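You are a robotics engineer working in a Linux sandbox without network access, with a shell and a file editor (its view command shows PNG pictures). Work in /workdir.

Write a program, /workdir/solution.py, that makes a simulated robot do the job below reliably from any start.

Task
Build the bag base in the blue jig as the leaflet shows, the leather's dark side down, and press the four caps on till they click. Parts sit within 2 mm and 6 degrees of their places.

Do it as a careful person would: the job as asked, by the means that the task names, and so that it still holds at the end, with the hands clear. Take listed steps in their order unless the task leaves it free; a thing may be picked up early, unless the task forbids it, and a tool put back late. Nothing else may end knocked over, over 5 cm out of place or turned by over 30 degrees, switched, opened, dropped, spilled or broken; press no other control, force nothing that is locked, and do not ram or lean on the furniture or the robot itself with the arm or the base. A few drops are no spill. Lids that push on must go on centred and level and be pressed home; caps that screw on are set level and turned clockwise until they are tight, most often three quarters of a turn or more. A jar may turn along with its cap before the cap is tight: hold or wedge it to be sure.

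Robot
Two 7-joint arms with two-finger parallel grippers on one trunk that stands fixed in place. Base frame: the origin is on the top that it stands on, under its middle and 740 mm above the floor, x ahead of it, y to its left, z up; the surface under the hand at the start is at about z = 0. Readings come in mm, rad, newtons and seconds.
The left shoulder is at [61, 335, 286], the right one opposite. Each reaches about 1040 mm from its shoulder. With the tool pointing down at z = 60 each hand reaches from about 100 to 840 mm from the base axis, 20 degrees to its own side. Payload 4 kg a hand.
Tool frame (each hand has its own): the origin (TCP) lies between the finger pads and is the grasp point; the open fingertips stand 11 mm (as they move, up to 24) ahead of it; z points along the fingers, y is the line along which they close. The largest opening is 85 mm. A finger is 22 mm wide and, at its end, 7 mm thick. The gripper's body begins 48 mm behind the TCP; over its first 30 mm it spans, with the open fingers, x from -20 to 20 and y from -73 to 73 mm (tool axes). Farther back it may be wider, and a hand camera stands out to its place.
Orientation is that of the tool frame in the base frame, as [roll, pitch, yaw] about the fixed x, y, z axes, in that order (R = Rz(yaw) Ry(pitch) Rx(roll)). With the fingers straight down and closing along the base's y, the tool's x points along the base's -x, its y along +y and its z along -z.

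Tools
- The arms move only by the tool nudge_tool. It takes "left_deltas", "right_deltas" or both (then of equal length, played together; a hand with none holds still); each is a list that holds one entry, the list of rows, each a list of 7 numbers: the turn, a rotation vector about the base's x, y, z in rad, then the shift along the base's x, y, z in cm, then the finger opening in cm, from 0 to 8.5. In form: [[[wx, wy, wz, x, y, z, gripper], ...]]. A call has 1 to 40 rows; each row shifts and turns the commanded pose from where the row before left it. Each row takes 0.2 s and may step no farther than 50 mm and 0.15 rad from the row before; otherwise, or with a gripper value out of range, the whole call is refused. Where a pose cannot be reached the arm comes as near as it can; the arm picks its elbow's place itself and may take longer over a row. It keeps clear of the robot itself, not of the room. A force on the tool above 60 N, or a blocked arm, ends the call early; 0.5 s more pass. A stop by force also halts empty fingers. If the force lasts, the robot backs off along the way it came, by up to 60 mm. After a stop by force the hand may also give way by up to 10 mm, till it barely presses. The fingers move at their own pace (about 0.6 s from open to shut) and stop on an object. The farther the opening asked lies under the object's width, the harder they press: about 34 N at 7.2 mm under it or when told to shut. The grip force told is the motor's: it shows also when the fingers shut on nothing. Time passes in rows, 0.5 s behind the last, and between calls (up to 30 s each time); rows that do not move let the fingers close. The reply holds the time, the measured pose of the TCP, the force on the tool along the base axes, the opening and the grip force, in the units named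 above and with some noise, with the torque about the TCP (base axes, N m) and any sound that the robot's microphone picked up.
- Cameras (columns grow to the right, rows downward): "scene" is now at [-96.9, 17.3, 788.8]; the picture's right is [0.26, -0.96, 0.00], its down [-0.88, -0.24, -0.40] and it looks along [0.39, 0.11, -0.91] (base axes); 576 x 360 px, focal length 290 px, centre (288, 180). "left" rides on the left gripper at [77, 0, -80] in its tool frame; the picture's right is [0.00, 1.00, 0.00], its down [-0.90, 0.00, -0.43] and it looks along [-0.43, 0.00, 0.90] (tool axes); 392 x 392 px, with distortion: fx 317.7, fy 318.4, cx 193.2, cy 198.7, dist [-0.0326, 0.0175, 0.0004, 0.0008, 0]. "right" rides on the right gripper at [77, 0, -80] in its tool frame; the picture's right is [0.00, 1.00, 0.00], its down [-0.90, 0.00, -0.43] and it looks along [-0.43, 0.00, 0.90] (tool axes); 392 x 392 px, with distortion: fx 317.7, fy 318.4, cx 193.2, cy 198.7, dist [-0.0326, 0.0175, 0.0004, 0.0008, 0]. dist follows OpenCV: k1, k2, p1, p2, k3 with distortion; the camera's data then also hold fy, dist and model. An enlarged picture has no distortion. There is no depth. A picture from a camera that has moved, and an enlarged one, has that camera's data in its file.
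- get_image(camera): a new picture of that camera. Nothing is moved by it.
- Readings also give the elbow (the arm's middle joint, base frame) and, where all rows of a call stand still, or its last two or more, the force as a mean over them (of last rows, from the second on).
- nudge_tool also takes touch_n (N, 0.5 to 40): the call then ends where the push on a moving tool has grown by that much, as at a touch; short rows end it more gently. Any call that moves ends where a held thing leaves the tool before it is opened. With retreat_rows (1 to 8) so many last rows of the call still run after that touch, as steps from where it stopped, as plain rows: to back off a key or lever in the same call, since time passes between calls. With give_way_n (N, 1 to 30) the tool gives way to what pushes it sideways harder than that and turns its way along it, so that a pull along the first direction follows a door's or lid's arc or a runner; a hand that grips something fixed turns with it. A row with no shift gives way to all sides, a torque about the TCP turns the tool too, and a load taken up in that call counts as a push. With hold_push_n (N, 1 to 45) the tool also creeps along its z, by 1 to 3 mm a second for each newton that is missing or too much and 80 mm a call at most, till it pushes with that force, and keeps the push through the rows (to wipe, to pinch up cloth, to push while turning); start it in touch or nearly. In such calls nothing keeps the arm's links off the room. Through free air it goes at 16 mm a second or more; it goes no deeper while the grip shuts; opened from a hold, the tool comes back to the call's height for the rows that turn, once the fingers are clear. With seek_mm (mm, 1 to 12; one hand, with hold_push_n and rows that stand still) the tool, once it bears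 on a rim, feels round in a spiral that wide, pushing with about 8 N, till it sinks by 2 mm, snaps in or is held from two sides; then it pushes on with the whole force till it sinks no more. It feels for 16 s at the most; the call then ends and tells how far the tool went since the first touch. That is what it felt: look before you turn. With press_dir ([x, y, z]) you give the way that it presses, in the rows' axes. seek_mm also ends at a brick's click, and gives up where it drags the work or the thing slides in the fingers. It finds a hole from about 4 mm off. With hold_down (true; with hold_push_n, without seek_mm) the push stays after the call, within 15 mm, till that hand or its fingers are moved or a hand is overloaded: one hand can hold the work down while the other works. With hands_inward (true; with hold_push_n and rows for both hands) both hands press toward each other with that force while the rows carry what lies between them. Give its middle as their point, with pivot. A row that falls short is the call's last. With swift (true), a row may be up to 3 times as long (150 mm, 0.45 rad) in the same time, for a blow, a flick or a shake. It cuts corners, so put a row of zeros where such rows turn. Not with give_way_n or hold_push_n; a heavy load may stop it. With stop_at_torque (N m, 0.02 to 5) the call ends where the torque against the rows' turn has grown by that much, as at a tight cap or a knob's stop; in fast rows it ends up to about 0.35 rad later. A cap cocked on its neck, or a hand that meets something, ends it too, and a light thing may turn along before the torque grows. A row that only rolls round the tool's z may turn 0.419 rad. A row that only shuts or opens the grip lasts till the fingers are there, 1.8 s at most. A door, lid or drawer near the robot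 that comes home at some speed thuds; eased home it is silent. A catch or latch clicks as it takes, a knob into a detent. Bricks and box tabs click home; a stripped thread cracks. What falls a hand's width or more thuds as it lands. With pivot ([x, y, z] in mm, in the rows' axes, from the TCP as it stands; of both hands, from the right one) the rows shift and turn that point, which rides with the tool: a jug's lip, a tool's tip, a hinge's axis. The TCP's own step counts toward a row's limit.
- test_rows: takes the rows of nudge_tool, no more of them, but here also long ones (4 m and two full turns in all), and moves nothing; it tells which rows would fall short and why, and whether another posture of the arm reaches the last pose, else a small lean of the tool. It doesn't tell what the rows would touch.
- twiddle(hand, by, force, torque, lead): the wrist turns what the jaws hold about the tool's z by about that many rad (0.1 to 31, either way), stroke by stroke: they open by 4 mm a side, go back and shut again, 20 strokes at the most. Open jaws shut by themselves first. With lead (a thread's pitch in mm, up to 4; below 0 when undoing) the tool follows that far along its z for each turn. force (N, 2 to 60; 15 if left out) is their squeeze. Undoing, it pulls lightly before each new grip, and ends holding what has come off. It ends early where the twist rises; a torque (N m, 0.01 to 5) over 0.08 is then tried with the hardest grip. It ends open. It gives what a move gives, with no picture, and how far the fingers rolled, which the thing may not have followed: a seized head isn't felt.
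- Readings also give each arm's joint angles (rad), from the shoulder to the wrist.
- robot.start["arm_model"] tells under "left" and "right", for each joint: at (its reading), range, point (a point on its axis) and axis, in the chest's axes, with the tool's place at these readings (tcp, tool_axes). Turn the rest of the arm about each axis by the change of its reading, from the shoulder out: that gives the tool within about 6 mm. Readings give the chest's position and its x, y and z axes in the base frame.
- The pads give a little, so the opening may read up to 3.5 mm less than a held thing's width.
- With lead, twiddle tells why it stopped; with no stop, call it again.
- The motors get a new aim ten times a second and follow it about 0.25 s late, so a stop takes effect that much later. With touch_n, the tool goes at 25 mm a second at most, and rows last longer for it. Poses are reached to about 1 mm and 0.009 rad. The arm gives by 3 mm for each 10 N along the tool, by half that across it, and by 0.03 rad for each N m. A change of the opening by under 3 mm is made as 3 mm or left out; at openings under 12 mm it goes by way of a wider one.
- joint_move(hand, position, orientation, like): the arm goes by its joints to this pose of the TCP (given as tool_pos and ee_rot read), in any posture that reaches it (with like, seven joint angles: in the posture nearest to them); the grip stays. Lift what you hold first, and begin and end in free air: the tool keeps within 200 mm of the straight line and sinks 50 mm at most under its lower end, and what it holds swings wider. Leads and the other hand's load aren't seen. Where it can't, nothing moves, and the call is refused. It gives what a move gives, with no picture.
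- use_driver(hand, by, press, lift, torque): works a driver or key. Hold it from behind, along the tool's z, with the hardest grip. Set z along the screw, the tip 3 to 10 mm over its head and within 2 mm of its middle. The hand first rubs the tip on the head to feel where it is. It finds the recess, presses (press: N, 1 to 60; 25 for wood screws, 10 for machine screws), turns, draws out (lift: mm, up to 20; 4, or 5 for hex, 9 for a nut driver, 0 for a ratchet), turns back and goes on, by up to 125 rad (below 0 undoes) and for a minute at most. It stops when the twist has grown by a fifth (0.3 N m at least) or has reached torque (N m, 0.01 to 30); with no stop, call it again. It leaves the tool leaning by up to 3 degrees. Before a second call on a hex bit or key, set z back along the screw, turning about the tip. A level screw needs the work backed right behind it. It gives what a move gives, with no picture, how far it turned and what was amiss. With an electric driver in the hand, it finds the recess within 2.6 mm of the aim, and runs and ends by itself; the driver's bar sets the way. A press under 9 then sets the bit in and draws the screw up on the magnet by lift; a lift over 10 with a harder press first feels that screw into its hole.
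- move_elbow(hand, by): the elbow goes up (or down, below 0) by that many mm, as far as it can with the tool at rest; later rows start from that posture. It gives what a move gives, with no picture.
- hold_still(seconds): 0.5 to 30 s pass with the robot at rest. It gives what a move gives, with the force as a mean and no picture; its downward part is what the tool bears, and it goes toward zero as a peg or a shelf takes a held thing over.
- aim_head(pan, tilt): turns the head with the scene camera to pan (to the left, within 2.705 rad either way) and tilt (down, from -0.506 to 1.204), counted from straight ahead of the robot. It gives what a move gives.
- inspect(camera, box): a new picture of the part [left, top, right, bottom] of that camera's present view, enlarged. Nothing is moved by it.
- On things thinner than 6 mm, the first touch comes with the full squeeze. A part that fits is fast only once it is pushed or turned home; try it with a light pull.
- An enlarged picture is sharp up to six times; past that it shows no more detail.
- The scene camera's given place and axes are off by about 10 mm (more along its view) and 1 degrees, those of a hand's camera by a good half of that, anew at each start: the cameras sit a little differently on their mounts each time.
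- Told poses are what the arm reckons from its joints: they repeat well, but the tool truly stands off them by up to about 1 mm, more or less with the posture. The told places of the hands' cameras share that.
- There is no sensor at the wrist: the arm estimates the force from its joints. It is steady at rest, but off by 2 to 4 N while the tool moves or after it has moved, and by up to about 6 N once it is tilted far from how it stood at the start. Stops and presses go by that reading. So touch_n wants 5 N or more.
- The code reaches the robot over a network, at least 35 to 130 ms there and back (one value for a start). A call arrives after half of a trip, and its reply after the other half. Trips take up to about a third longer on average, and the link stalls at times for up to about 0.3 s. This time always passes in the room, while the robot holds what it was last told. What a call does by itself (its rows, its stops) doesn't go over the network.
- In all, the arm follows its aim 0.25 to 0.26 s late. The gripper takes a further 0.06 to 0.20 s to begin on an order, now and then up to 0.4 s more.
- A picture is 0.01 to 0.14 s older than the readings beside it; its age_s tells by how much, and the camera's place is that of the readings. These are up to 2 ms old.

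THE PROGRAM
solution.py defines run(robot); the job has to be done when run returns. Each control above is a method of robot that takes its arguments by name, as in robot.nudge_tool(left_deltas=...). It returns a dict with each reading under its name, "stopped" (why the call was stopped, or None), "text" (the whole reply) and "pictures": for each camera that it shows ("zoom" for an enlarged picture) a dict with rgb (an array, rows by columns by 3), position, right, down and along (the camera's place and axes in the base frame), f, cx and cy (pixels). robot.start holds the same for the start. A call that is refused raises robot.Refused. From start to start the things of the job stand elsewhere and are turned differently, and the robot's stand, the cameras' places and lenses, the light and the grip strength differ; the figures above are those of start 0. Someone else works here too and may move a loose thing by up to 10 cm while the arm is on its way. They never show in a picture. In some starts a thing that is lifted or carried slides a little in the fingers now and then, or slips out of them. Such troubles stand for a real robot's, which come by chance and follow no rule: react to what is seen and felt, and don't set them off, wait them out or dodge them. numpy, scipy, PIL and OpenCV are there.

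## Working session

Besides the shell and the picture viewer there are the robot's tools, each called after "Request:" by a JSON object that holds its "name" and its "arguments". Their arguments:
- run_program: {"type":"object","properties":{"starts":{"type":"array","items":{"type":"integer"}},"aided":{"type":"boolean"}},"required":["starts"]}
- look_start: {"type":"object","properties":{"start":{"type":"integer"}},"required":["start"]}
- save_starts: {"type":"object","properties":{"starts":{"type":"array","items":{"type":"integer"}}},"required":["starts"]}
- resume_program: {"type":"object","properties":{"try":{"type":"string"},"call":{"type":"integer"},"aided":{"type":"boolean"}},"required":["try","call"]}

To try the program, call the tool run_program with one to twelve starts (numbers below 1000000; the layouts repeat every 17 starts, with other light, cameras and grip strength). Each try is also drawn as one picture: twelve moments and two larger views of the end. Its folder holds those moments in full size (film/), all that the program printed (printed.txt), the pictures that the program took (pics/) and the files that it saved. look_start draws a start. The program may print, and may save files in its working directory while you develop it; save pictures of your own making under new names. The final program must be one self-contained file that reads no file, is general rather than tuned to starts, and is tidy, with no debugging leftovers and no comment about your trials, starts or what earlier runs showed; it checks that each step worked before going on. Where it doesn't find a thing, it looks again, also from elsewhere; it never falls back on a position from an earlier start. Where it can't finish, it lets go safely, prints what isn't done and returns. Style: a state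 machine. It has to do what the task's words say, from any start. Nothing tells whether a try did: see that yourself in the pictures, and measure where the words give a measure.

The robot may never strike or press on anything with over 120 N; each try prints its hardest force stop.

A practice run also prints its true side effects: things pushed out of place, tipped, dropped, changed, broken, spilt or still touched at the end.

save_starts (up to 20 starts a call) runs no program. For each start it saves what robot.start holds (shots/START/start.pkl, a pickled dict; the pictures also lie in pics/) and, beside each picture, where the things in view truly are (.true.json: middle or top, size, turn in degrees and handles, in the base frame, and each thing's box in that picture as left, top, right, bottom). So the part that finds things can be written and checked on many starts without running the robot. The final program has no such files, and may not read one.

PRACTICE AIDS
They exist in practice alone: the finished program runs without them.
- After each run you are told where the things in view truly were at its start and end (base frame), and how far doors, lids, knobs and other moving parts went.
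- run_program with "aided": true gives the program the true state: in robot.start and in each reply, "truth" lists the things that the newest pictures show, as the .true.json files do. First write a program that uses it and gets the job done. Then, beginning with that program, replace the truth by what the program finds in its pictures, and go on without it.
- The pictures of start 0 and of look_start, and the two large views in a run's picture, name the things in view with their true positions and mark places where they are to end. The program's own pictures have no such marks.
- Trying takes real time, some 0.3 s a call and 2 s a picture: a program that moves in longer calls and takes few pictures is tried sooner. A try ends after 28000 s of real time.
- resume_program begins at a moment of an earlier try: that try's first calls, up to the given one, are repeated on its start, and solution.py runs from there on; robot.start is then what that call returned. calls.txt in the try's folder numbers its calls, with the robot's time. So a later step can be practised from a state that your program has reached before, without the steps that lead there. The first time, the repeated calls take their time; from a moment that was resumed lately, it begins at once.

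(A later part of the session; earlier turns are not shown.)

```bash
cd /workdir && cat src/40_build.py | head -470
```

```text
# ---------------------------------------------------------------- the job

OPENINGS = {"foot": 14.0, "cap": 24.0, "panel": 68.0}  # on the way down to a part, and to let it go
WIDTHS = {"foot": 2 * PIN_RADIUS, "cap": 2 * CAP_RADIUS, "panel": PANEL_SIZE[1]}
SQUEEZES = {"foot": 0.0, "cap": 0.0, "panel": 50.0}
UNDERSIDES = {"foot": HEAD_HEIGHT, "cap": CAP_HEIGHT, **PANELS}  # below the origin of a part's frame
AIM_SHIFTS = ((0, 0), (0, 0), (1.2, 0), (-1.2, 0), (0, 1.2), (0, -1.2))  # for the first try and after each miss
CALIBRATION_VIEWS = ((0, 50), (0, -50), (1.0, 0), (-np.pi / 2, -50), (-np.pi / 2, 50), (-0.8, 0))  # turn, shift
UPRIGHT = 0.2  # a foot or cap that is tilted more is first stood up
BLOCKED = 20.0  # the cost of a grasp that leaves a finger no room
PASSING_LEAN = np.pi / 4  # of both hands, to the panel that passes between them
PASSING_OFFSET = -76.0  # where along it the giving hand holds it


def shape_of(kind):
    return "panel" if kind in PANELS else kind


def on_rack(panel):
    return panel.tilt < 0.04 and 1 < panel.p[2] - RAIL_TOP < 5.5


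@dataclass
class Held:
    kind: str
    frame: Frame  # the part in the hand
    misses: int = 0
    setbacks: int = 0

    @property
    def lean(self):
        """The hand's lean at which the part is upright."""
        return float(np.arctan2(self.frame.R[0, 2], -self.frame.R[2, 2]))

    def centre(self):
        """The fingers, as they shut, draw the part to their middle and set it square to their pads."""
        self.frame = Frame(self.frame.p * [1, 0, 1], DOWN @ Rotation.from_euler("y", -self.lean).as_matrix())

    def carried_to(self, point, yaw, pitch=0.0):
        """The hand's pose that brings the part to this point, at this yaw, upright or pitched."""
        return hand_pose(axis_frame(point, yaw, pitch).times(self.frame.inverse()), yaw)


class Builder:
    """The state machine. Each state is a method that gives the next one, or raises a Setback."""

    def __init__(self, robot):
        self.robot = robot
        self.troubles = (Setback, robot.Refused, ValueError, cv2.error)
        self.arms = [Arm(robot, "left"), Arm(robot, "right")]
        self.arm = self.arms[0]  # the one at work
        self.scene = Camera(robot, "scene")
        self.jig = None  # the middle of its top, x along it
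        self.sightings = {}  # kind: rough frames of the loose ones, likeliest first
        self.in_vain = []  # (kind, point) of the tries that fetched no part
        self.failed_grasps = []
        self.rack = []  # the panels' places on the rails
        self.stands = []  # boxes round the rails and the pegs
        self.bare = []  # points of the board where nothing lies
        self.feet = [False] * 4
        self.layers = 0
        self.caps = [False] * 4
        self.sighted = False  # whether the pins have been measured for the next panel
        self.held = None
        self.stuck = 0  # setbacks since a part was last fitted
        self.chance = np.random.default_rng(0)

    def run(self):
        state = self.survey
        for _ in range(MOST_STEPS):
            try:
                state = state()
            except self.troubles as setback:
                print(f"Setback: {setback}")
                self.stuck += 1
                state = self.recover
            if state is None:
                return
            if self.stuck > MOST_SETBACKS_A_PART:
                break
        self.give_up()

    @property
    def wanted(self):
        """The kind of part that the leaflet asks for next."""
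        if not all(self.feet):
            return "foot"
        return list(PANELS)[self.layers] if self.layers < len(PANELS) else "cap"

    @property
    def fitting(self):
        """The state that fits the held part."""
        return {"foot": self.fit_foot, "panel": self.fit_panel, "cap": self.fit_cap}[shape_of(self.held.kind)]

    # -- what is known of the table

    def over_jig(self, z):
        return Frame.level(at_height(self.jig.p, z), self.jig.yaw)

    def places(self, z):
        """The four pockets' axes, at this height."""
        return self.over_jig(z).outer(PATTERN)

    def take_jig(self, frame):
        """Note the jig's new place, keeping its pockets' numbers."""
        self.jig = Frame.level(at_height(frame.p, JIG_TOP), self.jig.yaw + wrap(frame.yaw - self.jig.yaw, np.pi))

    def loose_panels(self):
        return [panel for kind in list(PANELS)[self.layers:] for panel in self.sightings.get(kind, [])]

    def boxes(self, but_near=None):
        """What the hand has to keep clear of."""
        loose = self.sightings["cap" if self.wanted == "cap" else "foot"]
        boxes = [(Frame.level(at_height(part.p, 33.0)), 9.0) for part in loose]
        boxes += [(Frame.level(pin), 4.0) for pin, filled in zip(self.places(PIN_TOP + 3), self.feet) if filled]
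        boxes += [(panel, PANEL_SIZE / 2) for panel in self.loose_panels()] + self.stands
        boxes += [(self.over_jig(JIG_TOP - 4), JIG_SIZE / 2), (self.jig, JIG_SIZE / 2 - 9)]
        if self.layers:
            boxes.append((self.over_jig(STACK_TOPS[self.layers]), PANEL_SIZE / 2))
        return [box for box in boxes if but_near is None or level_distance(box[0].p, but_near) > 14]

    def tried(self, kind, point):
        """How often such a part was sought here in vain."""
        return sum(was == kind and level_distance(point, place) < 12 for was, place in self.in_vain)

    def failures(self, grasp):
        """How often a grasp much like this one has failed."""
        return sum(level_distance(grasp, failed) < 5 and abs(wrap(grasp[3] - failed[3], np.pi)) < 0.7
                   for failed in self.failed_grasps)

    def ranked(self, kind, spots):
        """Frames at the spots (score, point), one for each; those that were looked at in vain come later."""
        frames = []
        for _, point in sorted(spots, key=lambda spot: -spot[0] * 0.75 ** self.tried(kind, spot[1])):
            if all(level_distance(point, other.p) > 12 for other in frames):
                frames.append(Frame.level(point))
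        return frames

    def note_loose_parts(self, views, half):
        """From views (picture, its middle) of the table, note where the parts lie that are not on the jig."""
        pictures = [picture for picture, _ in views]
        for kind in list(PANELS)[self.layers:]:
            panel = find_slab(pictures, kind, (*TABLE_MIDDLE, 24.0), TABLE_HALF)
            self.sightings[kind] = [panel] if panel else []
        jig, panels = [(self.jig, JIG_SIZE / 2 - 5)], [(panel, PANEL_SIZE / 2 + 14) for panel in self.loose_panels()]
        posts = [(0.0, 0.0), *(arm.shoulder for arm in self.arms)]
        for kind, slabs in (("foot", jig), ("cap", jig + panels)):
            spots = [spot for picture, middle in views for spot in find_small(picture, kind, middle, half)]
            self.sightings[kind] = self.ranked(kind, [
                (score, point) for score, point in spots
                if clearance(point[None], slabs) > 0 and np.all(np.abs(point[:2] - TABLE_MIDDLE) < TABLE_HALF)
                and all(level_distance(point, post) > POST_RADIUS for post in posts)])

    # -- choosing poses

    def use(self, arm):
        for other in self.arms:
            if other is not arm:
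                other.park()
        self.arm = arm
        arm.come_out()

    def strain(self, arm, path):
        """How ill a path suits an arm. Setbacks add chance, so that another way gets tried."""
        comfort = min(arm.comfort(target) for target in path)
        twist = max(abs(target[3] - arm.bearing(target) - arm.side * np.pi) for target in path)
        return (max(0.0, 15 - comfort) / 10 + max(0.0, 5 - comfort) / 4 + 10 * max(0.0, twist - 2.7)
                + 0.1 * abs(path[0][3] - arm.aim[3]) + 1.0 * (arm is not self.arm)
                + self.chance.uniform(0, np.clip(self.stuck - 1, 0, 4)))

    def choose(self, options):
        """Takes the cheapest of the options (cost, arm, path) that is in reach; gives its path."""
        ranked = sorted(options, key=lambda option: option[0] + self.strain(*option[1:]))
        for batch in (ranked[:15], ranked[15:90]):
            for arm in dict.fromkeys(option[1] for option in batch):
                self.use(arm)
                for _, _, path in [option for option in batch if option[1] is arm]:
                    if arm.reaches(*arm.route(path[0]), *path[1:]):
                        return path
        raise Setback("no way to reach it")

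    def jig_yaws(self, across):
        """The two yaws of the hand with its camera along the jig or across it, each with a cost."""
        usual = 0.0 if across else self.arm.side * np.pi / 2
        nearest = usual + wrap(self.jig.yaw + across * np.pi / 2 - usual, np.pi)
        return [(cost, self.arm.wound(self.jig.p, nearest + turn)) for cost, turn in ((0.0, 0.0), (5.0, np.pi))]

    def small_grasps(self, arm, kind, part):
        """Ways (cost, pose) to take a foot by its pin, or a cap by its sides."""
        slant, all_round = np.sin(part.tilt), np.arange(12) * np.pi / 6
        if part.tilt < UPRIGHT:
            leans = (0.0, 0.2, -0.2, 0.4, -0.4, 0.55) if kind == "foot" else (0.0, 0.2, -0.2)
            ways = [(12 * lean ** 2, yaw, lean, 0.0, 0.0) for yaw in all_round for lean in leans]
        elif slant < UPRIGHT:
            ways = [(0.0, yaw, -0.3, 0.0, 0.0) for yaw in all_round]
        else:
            along = np.arctan2(-part.R[1, 2], -part.R[0, 2])
            angles = (0.0, 0.2, -0.2, 0.4, -0.4)
            ways = [((5 * abs(turn) + 12 * abs(roll)) * (1 + 2 * abs(lean)) + 3 * abs(lean + 0.05) + 2 * back,
                     along + turn + back, lean, roll, 9 * abs(turn) + 10 * max(0.0, lean * np.cos(back)))
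                    for turn, lean, roll, back in product(angles, angles, (0.0, 0.25, -0.25), (0.0, np.pi))]
        points, boxes = hand_points(OPENINGS[kind]), self.boxes(but_near=part.p)
        shifts = (0.0, 6.0, -6.0) if kind == "cap" or part.tilt < UPRIGHT else (0.0,)  # from the pads' middle
        grasps = []
        for (cost, yaw, lean, roll, off_head), shift in product(ways, shifts):
            if kind == "foot":
                tips = part.outer([0, 0, 3.0 + 9.5 * slant + off_head]) - UP * 5 * slant ** 2
            else:
                tips = part.outer([0, 0, -CAP_HEIGHT / 2])
                tips[2] -= (CAP_RADIUS - 2.5) * slant + (CAP_HEIGHT / 2 - 1.4) * abs(np.cos(part.tilt))
            tips += UP * max(0.0, 11 * abs(lean) - 1.6) + shift * heading(yaw)
            grasp = pose(tips, arm.wound(tips, yaw), lean, roll)
            cramped = cramping(clearance(hand_frame(grasp).outer(points), boxes))
            grasps.append((cost + cramped + abs(shift) * (0.5 + 5 * abs(lean)), grasp))
        return grasps

    def panel_grasps(self, arm, kind, part, offsets=(0.0, 28.0, -28.0, 73.0, -73.0), leans=(0.0, 0.2, -0.2)):
        """Ways (cost, pose) to take a panel across its width; one that lies amiss is taken deeper."""
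        points, boxes = np.vstack([hand_points(OPENINGS["panel"]), hand_points(WIDTHS["panel"])]), self.boxes()
        depth = PANELS[kind] + (2.5 if on_rack(part) else 7.0)
        ways = []
        for offset, turn, lean in product(offsets, (0.0, np.pi), leans):
            tips = part.outer([offset * np.cos(turn), 0, 5 * abs(lean) - depth - finger_rise(WIDTHS["panel"])])
            hand = Frame(tips, part.R @ Rotation.from_euler("ZY", [turn, lean]).as_matrix() @ DOWN)
            grasp = hand_pose(hand, arm.wound(tips, part.yaw + turn))
            lift = lift_over(hand.outer(points), boxes)
            cost = abs(offset) / 50 + 5 * abs(lean) + 0.3 * abs(grasp[3] - arm.side * np.pi / 2) + 0.3 * lift
            ways.append((cost + BLOCKED * (lift > depth - 3.7), raised(grasp, lift)))
        return ways

    def passing_grasps(self, arm, kind, part):
        """The way to take a panel that is to be turned over: by its far end, leaning toward the jig."""
        return [(cost, grasp) for cost, grasp in self.panel_grasps(arm, kind, part, [PASSING_OFFSET], [PASSING_LEAN])
                if heading(grasp[3]) @ (self.jig.p - part.p) > 0]

    def hemmed_in(self, kind, part, ways):
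        """Whether none of these ways to take the part leaves the fingers room."""
        return min(cost for cost, _ in ways(self.arm, kind, part)) > BLOCKED

    def small_strokes(self, part):
        """Ways (cost, points) for the fingertips to push a foot or a cap to where there is room."""
        middle, boxes, strokes = part.outer([0, 0, -4.0]) - UP, self.boxes(but_near=part.p), []
        for turn, length, aside in product(np.arange(12) * np.pi / 6, (20.0, 45.0, 70.0), (0.0, 5.0, -5.0)):
            line = Frame.level(middle, self.jig.yaw + turn)
            way = line.outer(np.linspace([8.0, 0, 0], [length, 0, 0], 5))
            cost = cramping(clearance(way, boxes) - 2) + cramping(clearance(around(way[-1], 12), boxes)) / 2
            strokes.append((cost + (level_distance(way[-1], WORK_MIDDLE) + length + 5 * abs(aside)) / 25,
                            line.outer([[-28, aside, 0], [length - 18, aside, 0]])))
        return strokes

    def panel_strokes(self, panel):
        """Ways (cost, points) to push a panel clear: sideways by an end that stands out, else lengthwise."""
        boxes, strokes = self.boxes(), []
        for end in (1, -1):
            low = min(panel.outer([end * 90, side * PANEL_SIZE[1] / 2, -6])[2] for side in (1, -1))
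            flat = Frame.level(at_height(panel.p, max(low, 0.0)), panel.yaw + (end < 0) * np.pi)

            def crowding(xs, ys):
                rooms = [clearance(flat.outer([[x, y, 4]]), boxes) for x, y in product(xs, ys)]
                return np.mean(20 - np.clip(rooms, 0, 20))

            strokes.append((10 + crowding((-110, -130, -150), (-42, 0, 42)) / 2, flat.outer([[120, 0, 0], [60, 0, 0]])))
            for side in (1, -1):
                uphill = side * flat.R[:, 1] @ -panel.R[:, 2]
                strokes.append((crowding((30, 60, 90), side * np.array([32, 45, 60])) + 30 * max(uphill, 0.0),
                                flat.outer([[80, -side * 47, 0], [80, 0, 0]])))
        return strokes

    def in_line(self, start, end, yaw):
        """Ways (cost, path) to carry the held panel between the rack and the jig, lengthwise past the pins."""
        near, far = sorted((self.jig.inner(start), self.jig.inner(end)), key=lambda point: abs(point[0]))
        first, last = self.held.carried_to(start, self.arm.aim[3]), self.held.carried_to(end, yaw)
        vias = [[np.copysign(max(off, abs(near[0])), far[0]), *near[1:]] for off in (190.0, 150.0, 110.0, 70.0)]
        return [(0.5 * k, [first, self.held.carried_to(self.jig.outer(via), yaw), last]) for k, via in enumerate(vias)]

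    def rack_landings(self):
        """Ways (cost, path) to lay the held panel on a free place of the rack."""
        ways = []
        for place, shift, turn in product(self.rack, (0.0, 25.0, -25.0), (0.0, np.pi)):
            point, yaw = place.outer([shift, 0, 0]), self.arm.wound(place.p, place.yaw + turn)
            down = self.held.carried_to(at_height(point, RAIL_TOP + PANELS[self.held.kind]), yaw)
            crowded = sum(max(0.0, 75 - level_distance(place.p, panel.p)) for panel in self.loose_panels())
            ways += [(cost + crowded + abs(shift) / 25 + abs(yaw - self.arm.aim[3]), [*path, down])
                     for cost, path in self.in_line(at_height(self.part.p, 85.0), at_height(point, 85.0), yaw)]
        return ways

    def board_landings(self):
        """Ways (cost, path) to put the held foot or cap on the bare board, as upright as the hand allows."""
        arm, held = self.arm, self.held
        lean = np.clip(held.lean, -0.4, 1.05)
        points, boxes = hand_points(OPENINGS["cap"]), self.boxes()
        ways = []
        for spot, yaw in product(self.bare, np.arange(4) * np.pi / 2):
            down = pose(np.zeros(3), arm.wound(spot, yaw), lean)
            down[:3] = spot + UP * UNDERSIDES[held.kind] - hand_frame(down).outer(held.frame.p)
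            room = min(clearance(hand_frame(raised(down, 6)).outer(points), boxes), clearance(spot[None], boxes) - 20)
            wrist = wrist_of(down)
            folded = max(0.0, 380 - np.linalg.norm(wrist - arm.shoulder))
            if wrist[0] < WORK_MIDDLE[0] + 80:
                ways.append((max(0.0, 15 - room) + (level_distance(spot, self.jig.p) + 2 * folded) / 100,
                             [pose(at_height(down, TRAVEL_HEIGHT), down[3]), raised(down, 50), down]))
        return ways

    # -- steps that the states share

    def grips(self, kind):
        return -2.5 < self.arm.opening - WIDTHS[shape_of(kind)] < 1.5

    @property
    def part(self):
        """The held part's frame."""
        return self.arm.frame.times(self.held.frame)

    def look_past_feet(self, point, half):
        """A picture of this point without the feet that stand bare in their pockets."""
        picture, rim = self.arm.look(around(point, half)), heading(np.arange(12) * np.pi / 6)
        for head, filled in zip(self.places(HEAD_TOP), self.feet):
            if filled and not self.layers and level_distance(head, point) < 80:
                picture.hide(head + np.vstack([rim * (HEAD_RADIUS + 1.5) - UP * depth for depth in (0, 4)]))
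                picture.hide(head + np.vstack([rim * (PIN_RADIUS + 1.5) + UP * height for height in (0, PIN_LENGTH)]))
        return picture

    def look_from_above(self, point, half):
        """A picture of this point on the jig from straight above it, and the yaw to work there with."""
        arm, lean = self.arm, self.held.lean if self.held else 0.0
        options = []
        for (cost, across), turn in product(self.jig_yaws(True), (0.0, 0.4, -0.4)):
            view = pose(np.zeros(3), across + turn, max(lean, 0.0))
            view[:3] = at_height(point - hand_frame(view).outer(arm.lens_place.p) - 8 * heading(view[3]), TRAVEL_HEIGHT)
            options.append((cost + 5 * abs(turn), arm, [view, pose(point + UP * 5, view[3], lean)]))
        view, _ = self.choose(options)
        arm.travel(view)
        return arm.look(around(point, half)), view[3]

    def hover(self, mouth, yaw, height):
        """The pose with the held part's underside this high over the point where it is to go in."""
        shift = np.array([*AIM_SHIFTS[self.held.misses], height + UNDERSIDES[self.held.kind]])
        return self.held.carried_to(mouth + shift, yaw)

    def insert(self, mouth, yaw, height, depth):
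        """Lower the held part from this height over the mouth till it touches. Gives how deep it then is."""
        self.arm.settle(self.hover(mouth, yaw, height))
        if not self.arm.lower(self.arm.aim[2] - height - depth - 6, step=1.5):
            raise Setback(f"nothing was felt under the {self.held.kind}")
        return mouth[2] - self.part.p[2] + UNDERSIDES[self.held.kind]

    def missed(self):
        """The state after the held part did not go in."""
        print(f"The {self.held.kind} did not go in.")
        self.arm.rise(TRAVEL_HEIGHT, step=8.0)
        self.held.misses += 1
        if self.held.misses < len(AIM_SHIFTS):
            return self.fitting
        raise Setback(f"the {self.held.kind} keeps missing its place")

    def let_go(self, gap):
        self.arm.move(raised(self.arm.aim, 0.5))
        self.arm.grip(gap)
        self.held = None
        self.arm.rise(TRAVEL_HEIGHT, step=12.0)

    # -- states: looking

    def survey(self):
        """Park both arms and look over the table with the scene camera."""
        for arm in self.arms[::-1]:
            arm.park()
        self.robot.aim_head(pan=0.0, tilt=1.2)
        told = told_camera(self.robot.get_image(camera="scene")["pictures"]["scene"])
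        tiles = [np.array([x, y, 14.0]) for x, y in (*product((130, 390), (-370, -30, 310)), (-20, -170), (-20, 170))]
        pictures = [self.scene.picture(told, around(tile, [150, 190, 0])) for tile in tiles]
        if self.jig is None:
            self.scene.balance(pictures, Frame.level((*WORK_MIDDLE, BOARD_TOP), np.pi / 2), 70.0)
        jig = find_slab(pictures, "jig", (*TABLE_MIDDLE, 24.0), TABLE_HALF)
        if jig is None:
            raise Setback("the jig is not in sight")
        if self.jig is None:
            self.jig = jig
            self.scene.balance(pictures, jig)
        self.take_jig(jig)
        self.note_loose_parts(list(zip(pictures, tiles)), (170.0, 230.0))
        if not any(arm.calibrated for arm in self.arms):
            self.rack = self.loose_panels()
            self.stands = [(panel.moved([along, 0, -3, 0, 0, 0]), (6.0, 44.0))
                           for panel in self.rack for along in (RAIL_OFFSET, -RAIL_OFFSET)]
            self.stands += [(Frame.level(at_height(cap.p, 24.0)), 9.0) for cap in self.sightings["cap"][:4]]
        wood, points = likeness_plan(pictures, "board", (*TABLE_MIDDLE, BOARD_TOP), TABLE_HALF, 0.5)
        room = cv2.distanceTransform(np.uint8(cv2.blur(wood, (3, 3)) > 0.4), cv2.DIST_L2, 3) * 2
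        self.bare = list(points[::10, ::10][room[::10, ::10] > 35])
        return self.inspect if all(arm.calibrated for arm in self.arms) else self.calibrate

    def calibrate(self):
        """Find how a hand's camera truly sits, from the empty pockets, and feel the jig's height."""
        arm = next(arm for arm in self.arms[::-1] if not arm.calibrated)
        self.use(arm)
        along = self.jig_yaws(False)[0][1]
        arm.gap = 85.0
        arm.travel(arm.view(self.jig.p, along, 270.0))
        pictures, seen_before = [arm.look()], self.jig
        arm.camera.balance(pictures, self.jig)
        jig = find_slab(pictures, "jig", at_height(self.jig.p, 24.0), 180.0)
        if jig is None or level_distance(jig.p, seen_before.p) > 40:
            raise Setback("the jig is not where it was seen")
        self.take_jig(jig)
        arm.gap = 0.0
        arm.travel(pose(self.jig.p + UP * 8, along))
        if not arm.lower(JIG_TOP - 7, step=1.0) or abs(arm.pose[2] - JIG_TOP) > 3:
            raise Setback("the jig's top is not where it should be")
        arm.table += arm.pose[2] - JIG_TOP
        arm.aim = arm.pose
        arm.rise(JIG_TOP + 15)
        arm.gap = 85.0
        sights, error = [], np.zeros(6)
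        for turn, shift in CALIBRATION_VIEWS:
            view = arm.view(self.jig.outer([0, shift, 0]), along + arm.side * turn, 195.0)
            if not arm.reaches(*arm.route(view)):
                continue
            arm.travel(view)
            picture = arm.look(self.jig.outer(PATTERN * [1.35, 2.7, 1]))
            picture.camera = picture.told.moved(error)
            pairs = [match(picture, self.jig.moved([x, 0, 0, 0, 0, 0]), POCKET_PAIR, 24)[0] for x in PATTERN[::2, 0]]
            for k, place in enumerate(PATTERN * [0, 1, 0]):
                pocket, support = locate_circle(picture, pairs[k // 2].outer(place), POCKET, 6)
                if support > 0.6:
                    sights.append((picture, k, picture.project(pocket.p)))
            if len(sights) < 3:
                raise Setback("the pockets are not seen")
            error, self.jig, scatter = calibrate_camera(sights, self.jig, error)
        if len(sights) < 14 or scatter > 0.8:
            raise Setback("the views of the pockets do not agree")
        arm.camera.error = error
        arm.camera.balance([arm.look()], self.jig)
        arm.calibrated = True
        if all(arm.calibrated for arm in self.arms):
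            return self.inspect
        self.correct_scene(self.jig.p - seen_before.p)
        return self.calibrate

    def correct_scene(self, shift):
        """Bring the scene camera, and what it has shown, in line with the hands."""
        told = told_camera(self.robot.get_image(camera="scene")["pictures"]["scene"])
        self.scene.error = np.append(shift @ told.R, np.zeros(3))
        for frame in [*sum(self.sightings.values(), []), *(top for top, _ in self.stands)]:
            frame.p = frame.p + shift
        self.bare = [point + shift for point in self.bare]

    def sweep(self):
        """Look over the table from nearer, with the hands' cameras."""
        views = []
        for y, x in product((400.0, 200.0, 0.0, -200.0, -400.0), (130.0, 340.0)):
            tile = np.array([x, y, 14.0])
            ways = [(arm, arm.view(tile, yaw, 300.0)) for arm in self.arms for yaw in np.arange(4) * np.pi / 2]
            with suppress(Setback):
                view, = self.choose([(0.0, arm, [view]) for arm, view in ways if view[0] < 350])
                self.arm.gap = 85.0
                self.arm.travel(view)
                views.append((self.arm.look(), tile))
        if views:
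            self.note_loose_parts(views, 135.0)
        return self.seek

    def inspect(self):
        """Look at the jig from close by and note what is properly in it, and what strays on it."""
        arm = self.arm
        view, = self.choose([(cost + 3 * abs(turn), arm, [arm.view(self.jig.p + 15 * heading(yaw), yaw + turn, 200.0)])
                             for cost, yaw in self.jig_yaws(True) for turn in (0.0, 0.4, -0.4)])
        arm.gap = 85.0
        arm.travel(view)
        picture = arm.look(self.jig.outer(PATTERN * [1.8, 4, 1]))
        jig = find_slab([picture], "jig", at_height(self.jig.p, 24.0), 150.0)
```

```bash
cd /workdir && cat src/40_build.py | sed -n 471,860p
```

```text
        seen = [kind for kind in list(PANELS)[:self.layers + 1]
                if share(picture, kind, self.over_jig(36.0), PANEL_SIZE / 2) > 0.08]
        if jig and level_distance(jig.p, self.jig.p) < 20:
            self.take_jig(jig)
        elif jig or not seen:  # a panel that lies amiss may hide its rim
            raise Setback("the jig is not where it was seen")
        self.sighted = False
        if not any(self.caps):
            self.layers = list(PANELS).index(seen[-1]) + 1 if seen else 0
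            if seen and not self.seated(picture):
                self.layers -= 1
                kind = seen[-1]
                self.sightings[kind].append(find_slab([picture], kind, self.jig.p, 200.0) or self.jig)
                return partial(self.seek_panel, kind)
        if self.layers == 0:
            heads = map(Frame.level, self.places(HEAD_TOP))
            self.feet = [filled and share(picture, "foot", head, 5) > 0.4 and locate(picture, head, HEAD, 5)[1] > 0.5
                         for filled, head in zip(self.feet, heads)]
        if self.wanted == "cap":
            for k, crown in enumerate(self.places(CAP_HOME)):
                if share(picture, "lining", Frame.level(crown), 4) > 0.3:
                    self.caps[k] = False
                elif not self.caps[k] and self.stuck % 3 != 2:
                    return partial(self.press, k)
            if all(self.caps):
                return self.finish
        if self.wanted not in PANELS:
            self.note_strays(picture)
        return self.seek if self.sightings[self.wanted] and self.stuck % 4 != 3 else self.sweep

    def seated(self, picture):
        """Whether the uppermost panel lies flat over the four pins, and hides what is beneath it."""
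        flat, (beneath, kind) = self.over_jig(STACK_TOPS[self.layers]), ["jig", *PANELS][self.layers - 1:][:2]
        ends = [flat.moved([x, 0, 0, 0, 0, 0]) for x in (90.0, -90.0)]
        bared = any(share(picture, beneath, end, (5, 14)) > share(picture, kind, end, (5, 14)) for end in ends)
        panel, _ = locate(picture, flat, PANEL, 7, "xyw")
        panel, support = fit([picture], panel, PANEL, "xyzvw")
        off = np.any(np.abs(panel.outer(PATTERN) - flat.outer(PATTERN)) > (5, 5, 3))
        if bared or off or support < 0.5 or not all(self.feet):
            return False
        self.take_jig(panel)
        return True

    def note_strays(self, picture):
        """Add the wanted feet or caps that lie loose on the jig to the sightings."""
        kind, z = self.wanted, STACK_TOPS[self.layers] + 3
        fitted = [place for place, filled in zip(self.places(z), self.feet) if filled]
        spots = [(score, point) for score, point in find_small(picture, kind, at_height(self.jig.p, z), 130.0)
                 if np.all(np.abs(self.jig.inner(point)[:2]) < JIG_SIZE / 2 - (3, 10))
                 and all(level_distance(point, place) > 11 for place in fitted)]
        strays = self.ranked(kind, [spot for spot in spots if spot[0] > 0.6])
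        for stray in strays[::-1]:
            doubtful = kind == "cap" and self.tried(kind, stray.p) > 2
            self.sightings[kind].insert(len(self.sightings[kind]) * doubtful, stray)

    # -- states: fetching

    def seek(self):
        """Go for the next part."""
        kind = self.wanted
        if not self.sightings[kind]:
            raise Setback(f"no {kind} is in sight")
        return partial(self.sight_pins if kind in PANELS else self.seek_small, kind)

    def seek_small(self, kind):
        """Measure a foot or a cap from two places above it."""
        rough, options = self.sightings[kind].pop(0), []
        self.in_vain.append((kind, rough.p))
        for arm in self.arms:
            arm.gap = 40.0
            for cost, grasp in self.small_grasps(arm, kind, rough):
                steps = ((0.0, 60 * min(1 + grasp[4], 1) * heading(grasp[3])),
                         *((0.5, 55 * heading(grasp[3] + side)) for side in (1.5, -1.5)))
                options += [(cost + more, arm, [pose(rough.p + UP * 80 + step, *grasp[3:]),
                                                pose(rough.p + UP * 48, *grasp[3:]), grasp]) for more, step in steps]
        first, second, _ = self.choose(options)
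        arm = self.arm
        arm.travel(first)
        pictures = [self.look_past_feet(rough.p, 32)]
        spots = find_small(pictures[0], kind, rough.p, 60.0)
        if not spots:
            raise Setback(f"the {kind} is not where it was seen")
        near = max(spots, key=lambda spot: spot[0] - level_distance(spot[1], rough.p) / 30)[1]
        arm.travel(pose(near + UP * 48, *second[3:]))
        pictures.append(self.look_past_feet(near, 24))
        part = measure_foot(pictures, near) if kind == "foot" else measure_cap(pictures, near)
        if part is None:
            raise Setback(f"the {kind} could not be measured")
        if kind == "cap" and np.linalg.norm((self.places(CAP_HOME) - part.p) / (3, 3, 2), axis=1).min() < 1:
            raise Setback("that cap is on its pin already")
        self.in_vain.pop()
        stubborn = self.tried(kind, part.p) % 3 == (0 if self.hemmed_in(kind, part, self.small_grasps) else 2)
        if stubborn and all(level_distance(part.p, place) > 6 for place in self.places(0.0)):
            return partial(self.shove, kind, part)
        fitting = self.fit_foot if kind == "foot" else self.fit_cap
        return partial(self.grasp, kind, part, self.small_grasps, fitting if part.tilt < UPRIGHT else self.set_down)

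    def panel_view(self, kind, rough):
        """A pose to look at this panel from, for an arm that can also take it."""
        options = []
        for arm in self.arms:
            arm.gap = 85.0
            for (cost, grasp), shift in product(self.panel_grasps(arm, kind, rough), (0.0, 35.0)):
                options.append((cost + shift / 100, arm, [arm.view(rough.p + [shift, 0, 0], grasp[3], 215.0), grasp]))
        return self.choose(options)[0]

    def sight_pins(self, kind):
        """Measure where the pins stand, with the arm that is to bring the next panel."""
        self.panel_view(kind, self.sightings[kind][0])
        arm, top = self.arm, STACK_TOPS[self.layers]
        ends = self.places(top).reshape(2, 2, 3).mean(axis=1)
        views = self.choose([(cost, arm, [pose(end + UP * 70, yaw) for end in ends])
                             for cost, yaw in self.jig_yaws(False)])
        pictures = []
        for end, view in zip(ends, views):
            arm.travel(view)
            pictures.append(arm.look(around(end, 36)))
        if self.layers == 0:
            found = [locate(pictures[k // 2], Frame.level(place), HEAD, 7) for k, place in enumerate(self.places(top))]
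            heads = np.array([head.p for head, _ in found])
            stack = pattern_frame(heads)
            support = min(support for _, support in found) * (np.abs(stack.outer(PATTERN) - heads).max() < 1.5)
        else:
            stack, _ = match(pictures[0], self.over_jig(top), PANEL, 7)
            stack, support = fit(pictures, stack, PANEL, "xyw", widths=(2.5, 1.2, 0.6))
        if support < 0.5:
            raise Setback("the pins are not where they were seen")
        self.take_jig(stack)
        self.sighted = True
        return partial(self.seek_panel, kind)

    def seek_panel(self, kind):
        """Measure a panel, and see whether it can be taken as it lies."""
        rough = self.sightings[kind].pop(0)
        for _ in range(3):
            view, aimed_at = self.panel_view(kind, rough), rough.p
            self.arm.travel(view)
            picture = self.arm.look()
            rough = find_slab([picture], kind, rough.p, 150.0) or rough
            if level_distance(rough.p, aimed_at) < 25:
                break
        part = measure_panel(picture, kind, rough.p)
        if part is None:
            raise Setback(f"the {kind} is not where it was seen")
        if part.tilt < 0.04:
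            part = Frame.level(part.p, part.yaw)
        stubborn = self.tried(kind, part.p) % 2 and not on_rack(part)
        if stubborn or abs(part.R[2, 1]) > 0.2 or self.hemmed_in(kind, part, self.panel_grasps):
            return partial(self.shove, kind, part)
        if not (self.sighted and on_rack(part)):
            return partial(self.grasp, kind, part, self.panel_grasps, self.set_down)
        dark, light = (share(picture, side, part, PANEL_SIZE / 3) for side in ("dark side", "light side"))
        if kind == "leather" and dark > light:
            return partial(self.grasp, kind, part, self.passing_grasps, self.turn_over)
        return partial(self.grasp, kind, part, self.panel_grasps, self.fit_panel)

    def shove(self, kind, part):
        """With the edge of the closed fingertips, push a part clear of what hems it in."""
        self.in_vain.append((kind, part.p))
        strokes = self.panel_strokes(part) if kind in PANELS else self.small_strokes(part)
        points, boxes = hand_points(0.0), self.boxes()
        options = []
        for (cost, (start, end)), arm, turn in product(strokes, self.arms, (0.0, np.pi)):
            yaw = arm.wound(start, np.arctan2(end[1] - start[1], end[0] - start[0]) + turn)
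            path = [pose(start, yaw), pose(end, yaw)]
            cramped = sum(cramping(clearance(hand_frame(raised(hand, 6)).outer(points), boxes)) for hand in path)
            options.append((cost + cramped, arm, [raised(path[0], 35), *path]))
        above, start, end = self.choose(options)
        arm = self.arm
        arm.gap = 0.0
        arm.travel(above)
        if arm.lower(start[2], step=1.5):
            arm.move(raised(arm.aim, 0.8))
        arm.feel(pose(at_height(end, arm.aim[2]), end[3]), 7.0, 1.5)
        arm.move(arm.aim - 5 * unit(end - start), step=5.0)
        arm.rise(TRAVEL_HEIGHT + 10)
        self.stuck += 1
        return self.survey

    def grasp(self, kind, part, ways, then):
        """Take the measured part in one of these ways, and lift it."""
        self.in_vain.append((kind, part.p))
        shape = shape_of(kind)
        height = max(17.0 if kind == "foot" else 12.0, JIG_TOP - part.p[2] + 12)
        self.arm.gap = OPENINGS[shape]
        above, grasp = self.choose([
            (cost + 4 * (arm is not self.arm) + 4 * self.failures(grasp), arm, [raised(grasp, height), grasp])
            for arm in self.arms for cost, grasp in ways(arm, kind, part)])
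        self.failed_grasps.append(grasp)
        arm = self.arm
        arm.gap = OPENINGS[shape]
        arm.travel(above)
        arm.settle(above, 0.5)
        if arm.lower(arm.aim[2] - height):
            if arm.pose[2] > grasp[2] + (9.0 if kind in PANELS else 2.5):
                raise Setback(f"the fingers met something beside the {kind}")
            arm.move(raised(arm.aim, 0.8))
        arm.grip(SQUEEZES[shape])
        if not self.grips(kind):
            raise Setback(f"the fingers missed the {kind}")
        self.in_vain.pop()
        self.failed_grasps.pop()
        self.held = Held(kind, arm.frame.inverse().times(part))
        self.held.centre()
        arm.move(raised(arm.aim, 12.0), step=6.0)
        return then

    def turn_over(self):
        """Hold the panel on end and pass it to the other hand, which takes it from its other face."""
        giver, given = self.arm, self.held
        taker, = (arm for arm in self.arms if arm is not giver)
        taken = Held(given.kind, given.frame.moved([PASSING_OFFSET, 0, 0, 0, 0, 0]))
        stations = ((130.0, -PASSING_LEAN), (50.0, -np.pi / 2), (PANELS[given.kind] / 2, -np.pi / 2))  # away, pitch
        ways = {arm: [held.carried_to(MEETING + [0, arm.side * away, 0], arm.wound(MEETING, -arm.side * np.pi / 2),
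                                      pitch) for away, pitch in stations]
                for arm, held in ((giver, given), (taker, taken))}
        giver.rise(MEETING[2] - 50)
        giver.travel(*ways[giver])
        try:
            taker.gap = 76.0
            taker.travel(*ways[taker][:2])
            taker.settle(ways[taker][1], 0.5)
            taker.move(ways[taker][2], step=8.0)
            taker.grip(SQUEEZES["panel"])
            if abs(taker.opening - WIDTHS["panel"]) < 2.5:
                self.arm, self.held = taker, taken
        finally:
            empty = giver if self.held is taken else taker
            empty.grip(76.0)
            for arm in (empty, self.arm):
                arm.move(*ways[arm][1::-1])
        return self.set_down

    def set_down(self):
        """Put the held part down, to be taken anew."""
        arm, kind = self.arm, self.held.kind
        ways = self.rack_landings() if kind in PANELS else self.board_landings()
        *path, down = self.choose([(cost, arm, path) for cost, path in ways])
        arm.travel(*path)
        arm.move(raised(down, 16))
        if not arm.lower(down[2] - 14, step=1.5):
            raise Setback(f"nothing was felt under the {kind}")
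        self.sightings[kind].insert(0, Frame.level(at_height(self.part.p, 24.0 if kind in PANELS else 14.0), down[3]))
        hindered = self.held.setbacks > 0
        self.let_go(max(OPENINGS[shape_of(kind)], 28.0))
        if kind not in PANELS:
            arm.travel(path[0])
        return self.inspect if kind in PANELS or hindered else self.seek

    # -- states: fitting

    def fit_foot(self):
        """Stand the held foot in the next empty pocket."""
        arm, k = self.arm, self.feet.index(False)
        place = self.places(JIG_TOP)[k]
        picture, yaw = self.look_from_above(place, 20)
        pocket, support = locate_circle(picture, place, POCKET, 10)
        if support < 0.6:
            raise Setback("the pocket is not where it was seen")
        if share(picture, "foot", Frame.level(at_height(place, HEAD_TOP), self.jig.yaw), 17) > 0.03:
            raise Setback("a loose foot lies by the pocket")
        arm.travel(self.hover(pocket.p, yaw, 9))
        short = JIG_TOP - POCKET_FLOOR - self.insert(pocket.p, yaw, 6, JIG_TOP - POCKET_FLOOR)
        if short > 1.5 and not arm.feel_way_in():
            return self.missed()
        self.let_go(OPENINGS["foot"])
        self.feet[k], self.stuck = True, 0
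        return self.inspect

    def fit_panel(self):
        """Lay the held panel over the four pins."""
        arm, held, top = self.arm, self.held, STACK_TOPS[self.layers]
        mouth, height = at_height(self.jig.p, PIN_TOP), PIN_TOP + (70.0 if held.misses % 2 else 20.0)
        if held.misses:
            yaw = arm.aim[3] + wrap(self.jig.yaw - arm.aim[3], np.pi)
            arm.travel(held.carried_to(at_height(mouth, height), yaw))
        else:
            path = self.choose([
                (cost + more, arm, path) for cost, yaw in self.jig_yaws(False)
                for more, path in self.in_line(at_height(self.part.p, height), at_height(mouth, height), yaw)])
            arm.travel(*path)
            yaw = path[-1][3] + wrap(self.jig.yaw - path[-1][3], np.pi)
        picture, grip = arm.look(), held.frame.inverse().p[0]
        slid = [self.part.moved([0, 0, slide + pitch * grip, 0, pitch, 0])
                for slide, pitch in product((0, -3), (0, 0.06, -0.06, 0.14, -0.14))]
        panel, support = best_supported(fit([picture], guess, PANEL, "xyzvw") for guess in slid)
        if support < 0.55:
            raise Setback("the panel is not in the hand as it was taken")
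        held.frame = arm.frame.inverse().times(panel)
        if self.insert(mouth, yaw, 3, PIN_TOP - top) < 3.5:
            return self.missed()
        self.let_go(OPENINGS["panel"])
        self.stuck = 0
        return self.inspect

    def fit_cap(self):
        """Set the held cap on the next bare pin and press it."""
        arm, k = self.arm, self.caps.index(False)
        place = self.places(PIN_TOP)[k]
        picture, yaw = self.look_from_above(place, 10)
        tip, support = locate(picture, Frame.level(place), PIN_TIP, 6)
        if support < 0.6:
            raise Setback("the pin is not where it was seen")
        arm.travel(self.hover(tip.p, yaw, 10))
        picture = arm.look(around(self.part.p, 14))
        slid = [self.part.moved([0, 0, slide, 0, 0, 0]) for slide in (0, -2, -4)]
        cap, support = best_supported(fit([picture], guess, CROWN, "yz") for guess in slid)
        if support < 0.45:
            raise Setback("the cap is not in the hand as it was taken")
        self.held.frame = arm.frame.inverse().times(cap)
        self.held.centre()
        if self.insert(tip.p, yaw, 3, PIN_TOP - STACK_TOPS[-1]) < 1.8:
            return self.missed()
        arm.clicked = False
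        arm.push(25.0)
        self.let_go(OPENINGS["cap"])
        self.caps[k], self.stuck = arm.clicked, 0
        return self.inspect

    def press(self, k):
        """Press the cap that sits on this pin home with the closed fingertips."""
        arm, place = self.arm, self.places(CAP_HOME)[k]
        picture, yaw = self.look_from_above(place, 16)
        crown, support = locate_circle(picture, place, CROWN, 8)
        if support > 0.5 and level_distance(crown.p, place) < 4:
            arm.gap, arm.clicked = 0.0, False
            arm.travel(pose(crown.p + UP * 12, yaw))
            if arm.lower(CAP_HOME - 3, step=1.5) and arm.pose[2] < CAP_HOME + CAP_DOME + 3.5:
                arm.push(32.0)
            home = abs(arm.pose[2] - CAP_HOME - CAP_DOME) < 1
            arm.rise(TRAVEL_HEIGHT)
            self.caps[k] = home or arm.clicked
        if self.caps[k]:
            return self.inspect
        self.sightings["cap"].insert(0, Frame.level(at_height(crown.p, PIN_TOP)))
        return self.seek

    # -- states: after a setback, and the end

    def recover(self):
        """Get clear, and choose how to go on."""
        arm = self.arm
        arm.rest()
        if self.held and not self.grips(self.held.kind):
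            self.held = None
        if not arm.parked:
            if not self.held and arm.gap < arm.opening + 2:
                arm.grip(min(arm.opening + 10, 85.0))
            with suppress(Setback):
                arm.rise(TRAVEL_HEIGHT, step=8.0)
        if not self.held:
            return self.survey
        self.held.setbacks += 1
        troubled = self.held.setbacks > 2 or self.held.misses >= len(AIM_SHIFTS) or abs(self.held.lean) > 0.6
        return self.set_down if troubled or self.held.kind in PANELS else self.find_jig

    def find_jig(self):
        """With a part in the hand, look for the jig again from higher up."""
        arm, pictures = self.arm, []
        for x in (WORK_MIDDLE[0] + 40, WORK_MIDDLE[0] - 80):
            arm.travel(arm.view(np.array([x, self.jig.p[1], JIG_TOP]), arm.side * np.pi / 2, 300.0))
            pictures.append(arm.look())
        jig = find_slab(pictures, "jig", at_height(self.jig.p, 24.0), 250.0)
        if jig is None:
            raise Setback("the jig is not in sight")
        self.take_jig(jig)
        return self.fitting

    def finish(self):
        for arm in self.arms:
            arm.park()
        print("The bag base is built, and its four caps are pressed home.")

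    def give_up(self):
        """Put down what is held, get clear, and tell what is not done."""
        for step in (self.set_down, partial(self.arm.lower, -5.0), partial(self.let_go, 85.0)):
            if self.held:
                with suppress(*self.troubles):
                    step()
        for arm in self.arms:
            with suppress(*self.troubles):
                arm.park()
        print(f"Not done: {4 - sum(self.feet)} feet, {len(PANELS) - self.layers} panels "
              f"and {4 - sum(self.caps)} caps are still to be fitted.")


def run(robot):
    Builder(robot).run()
```

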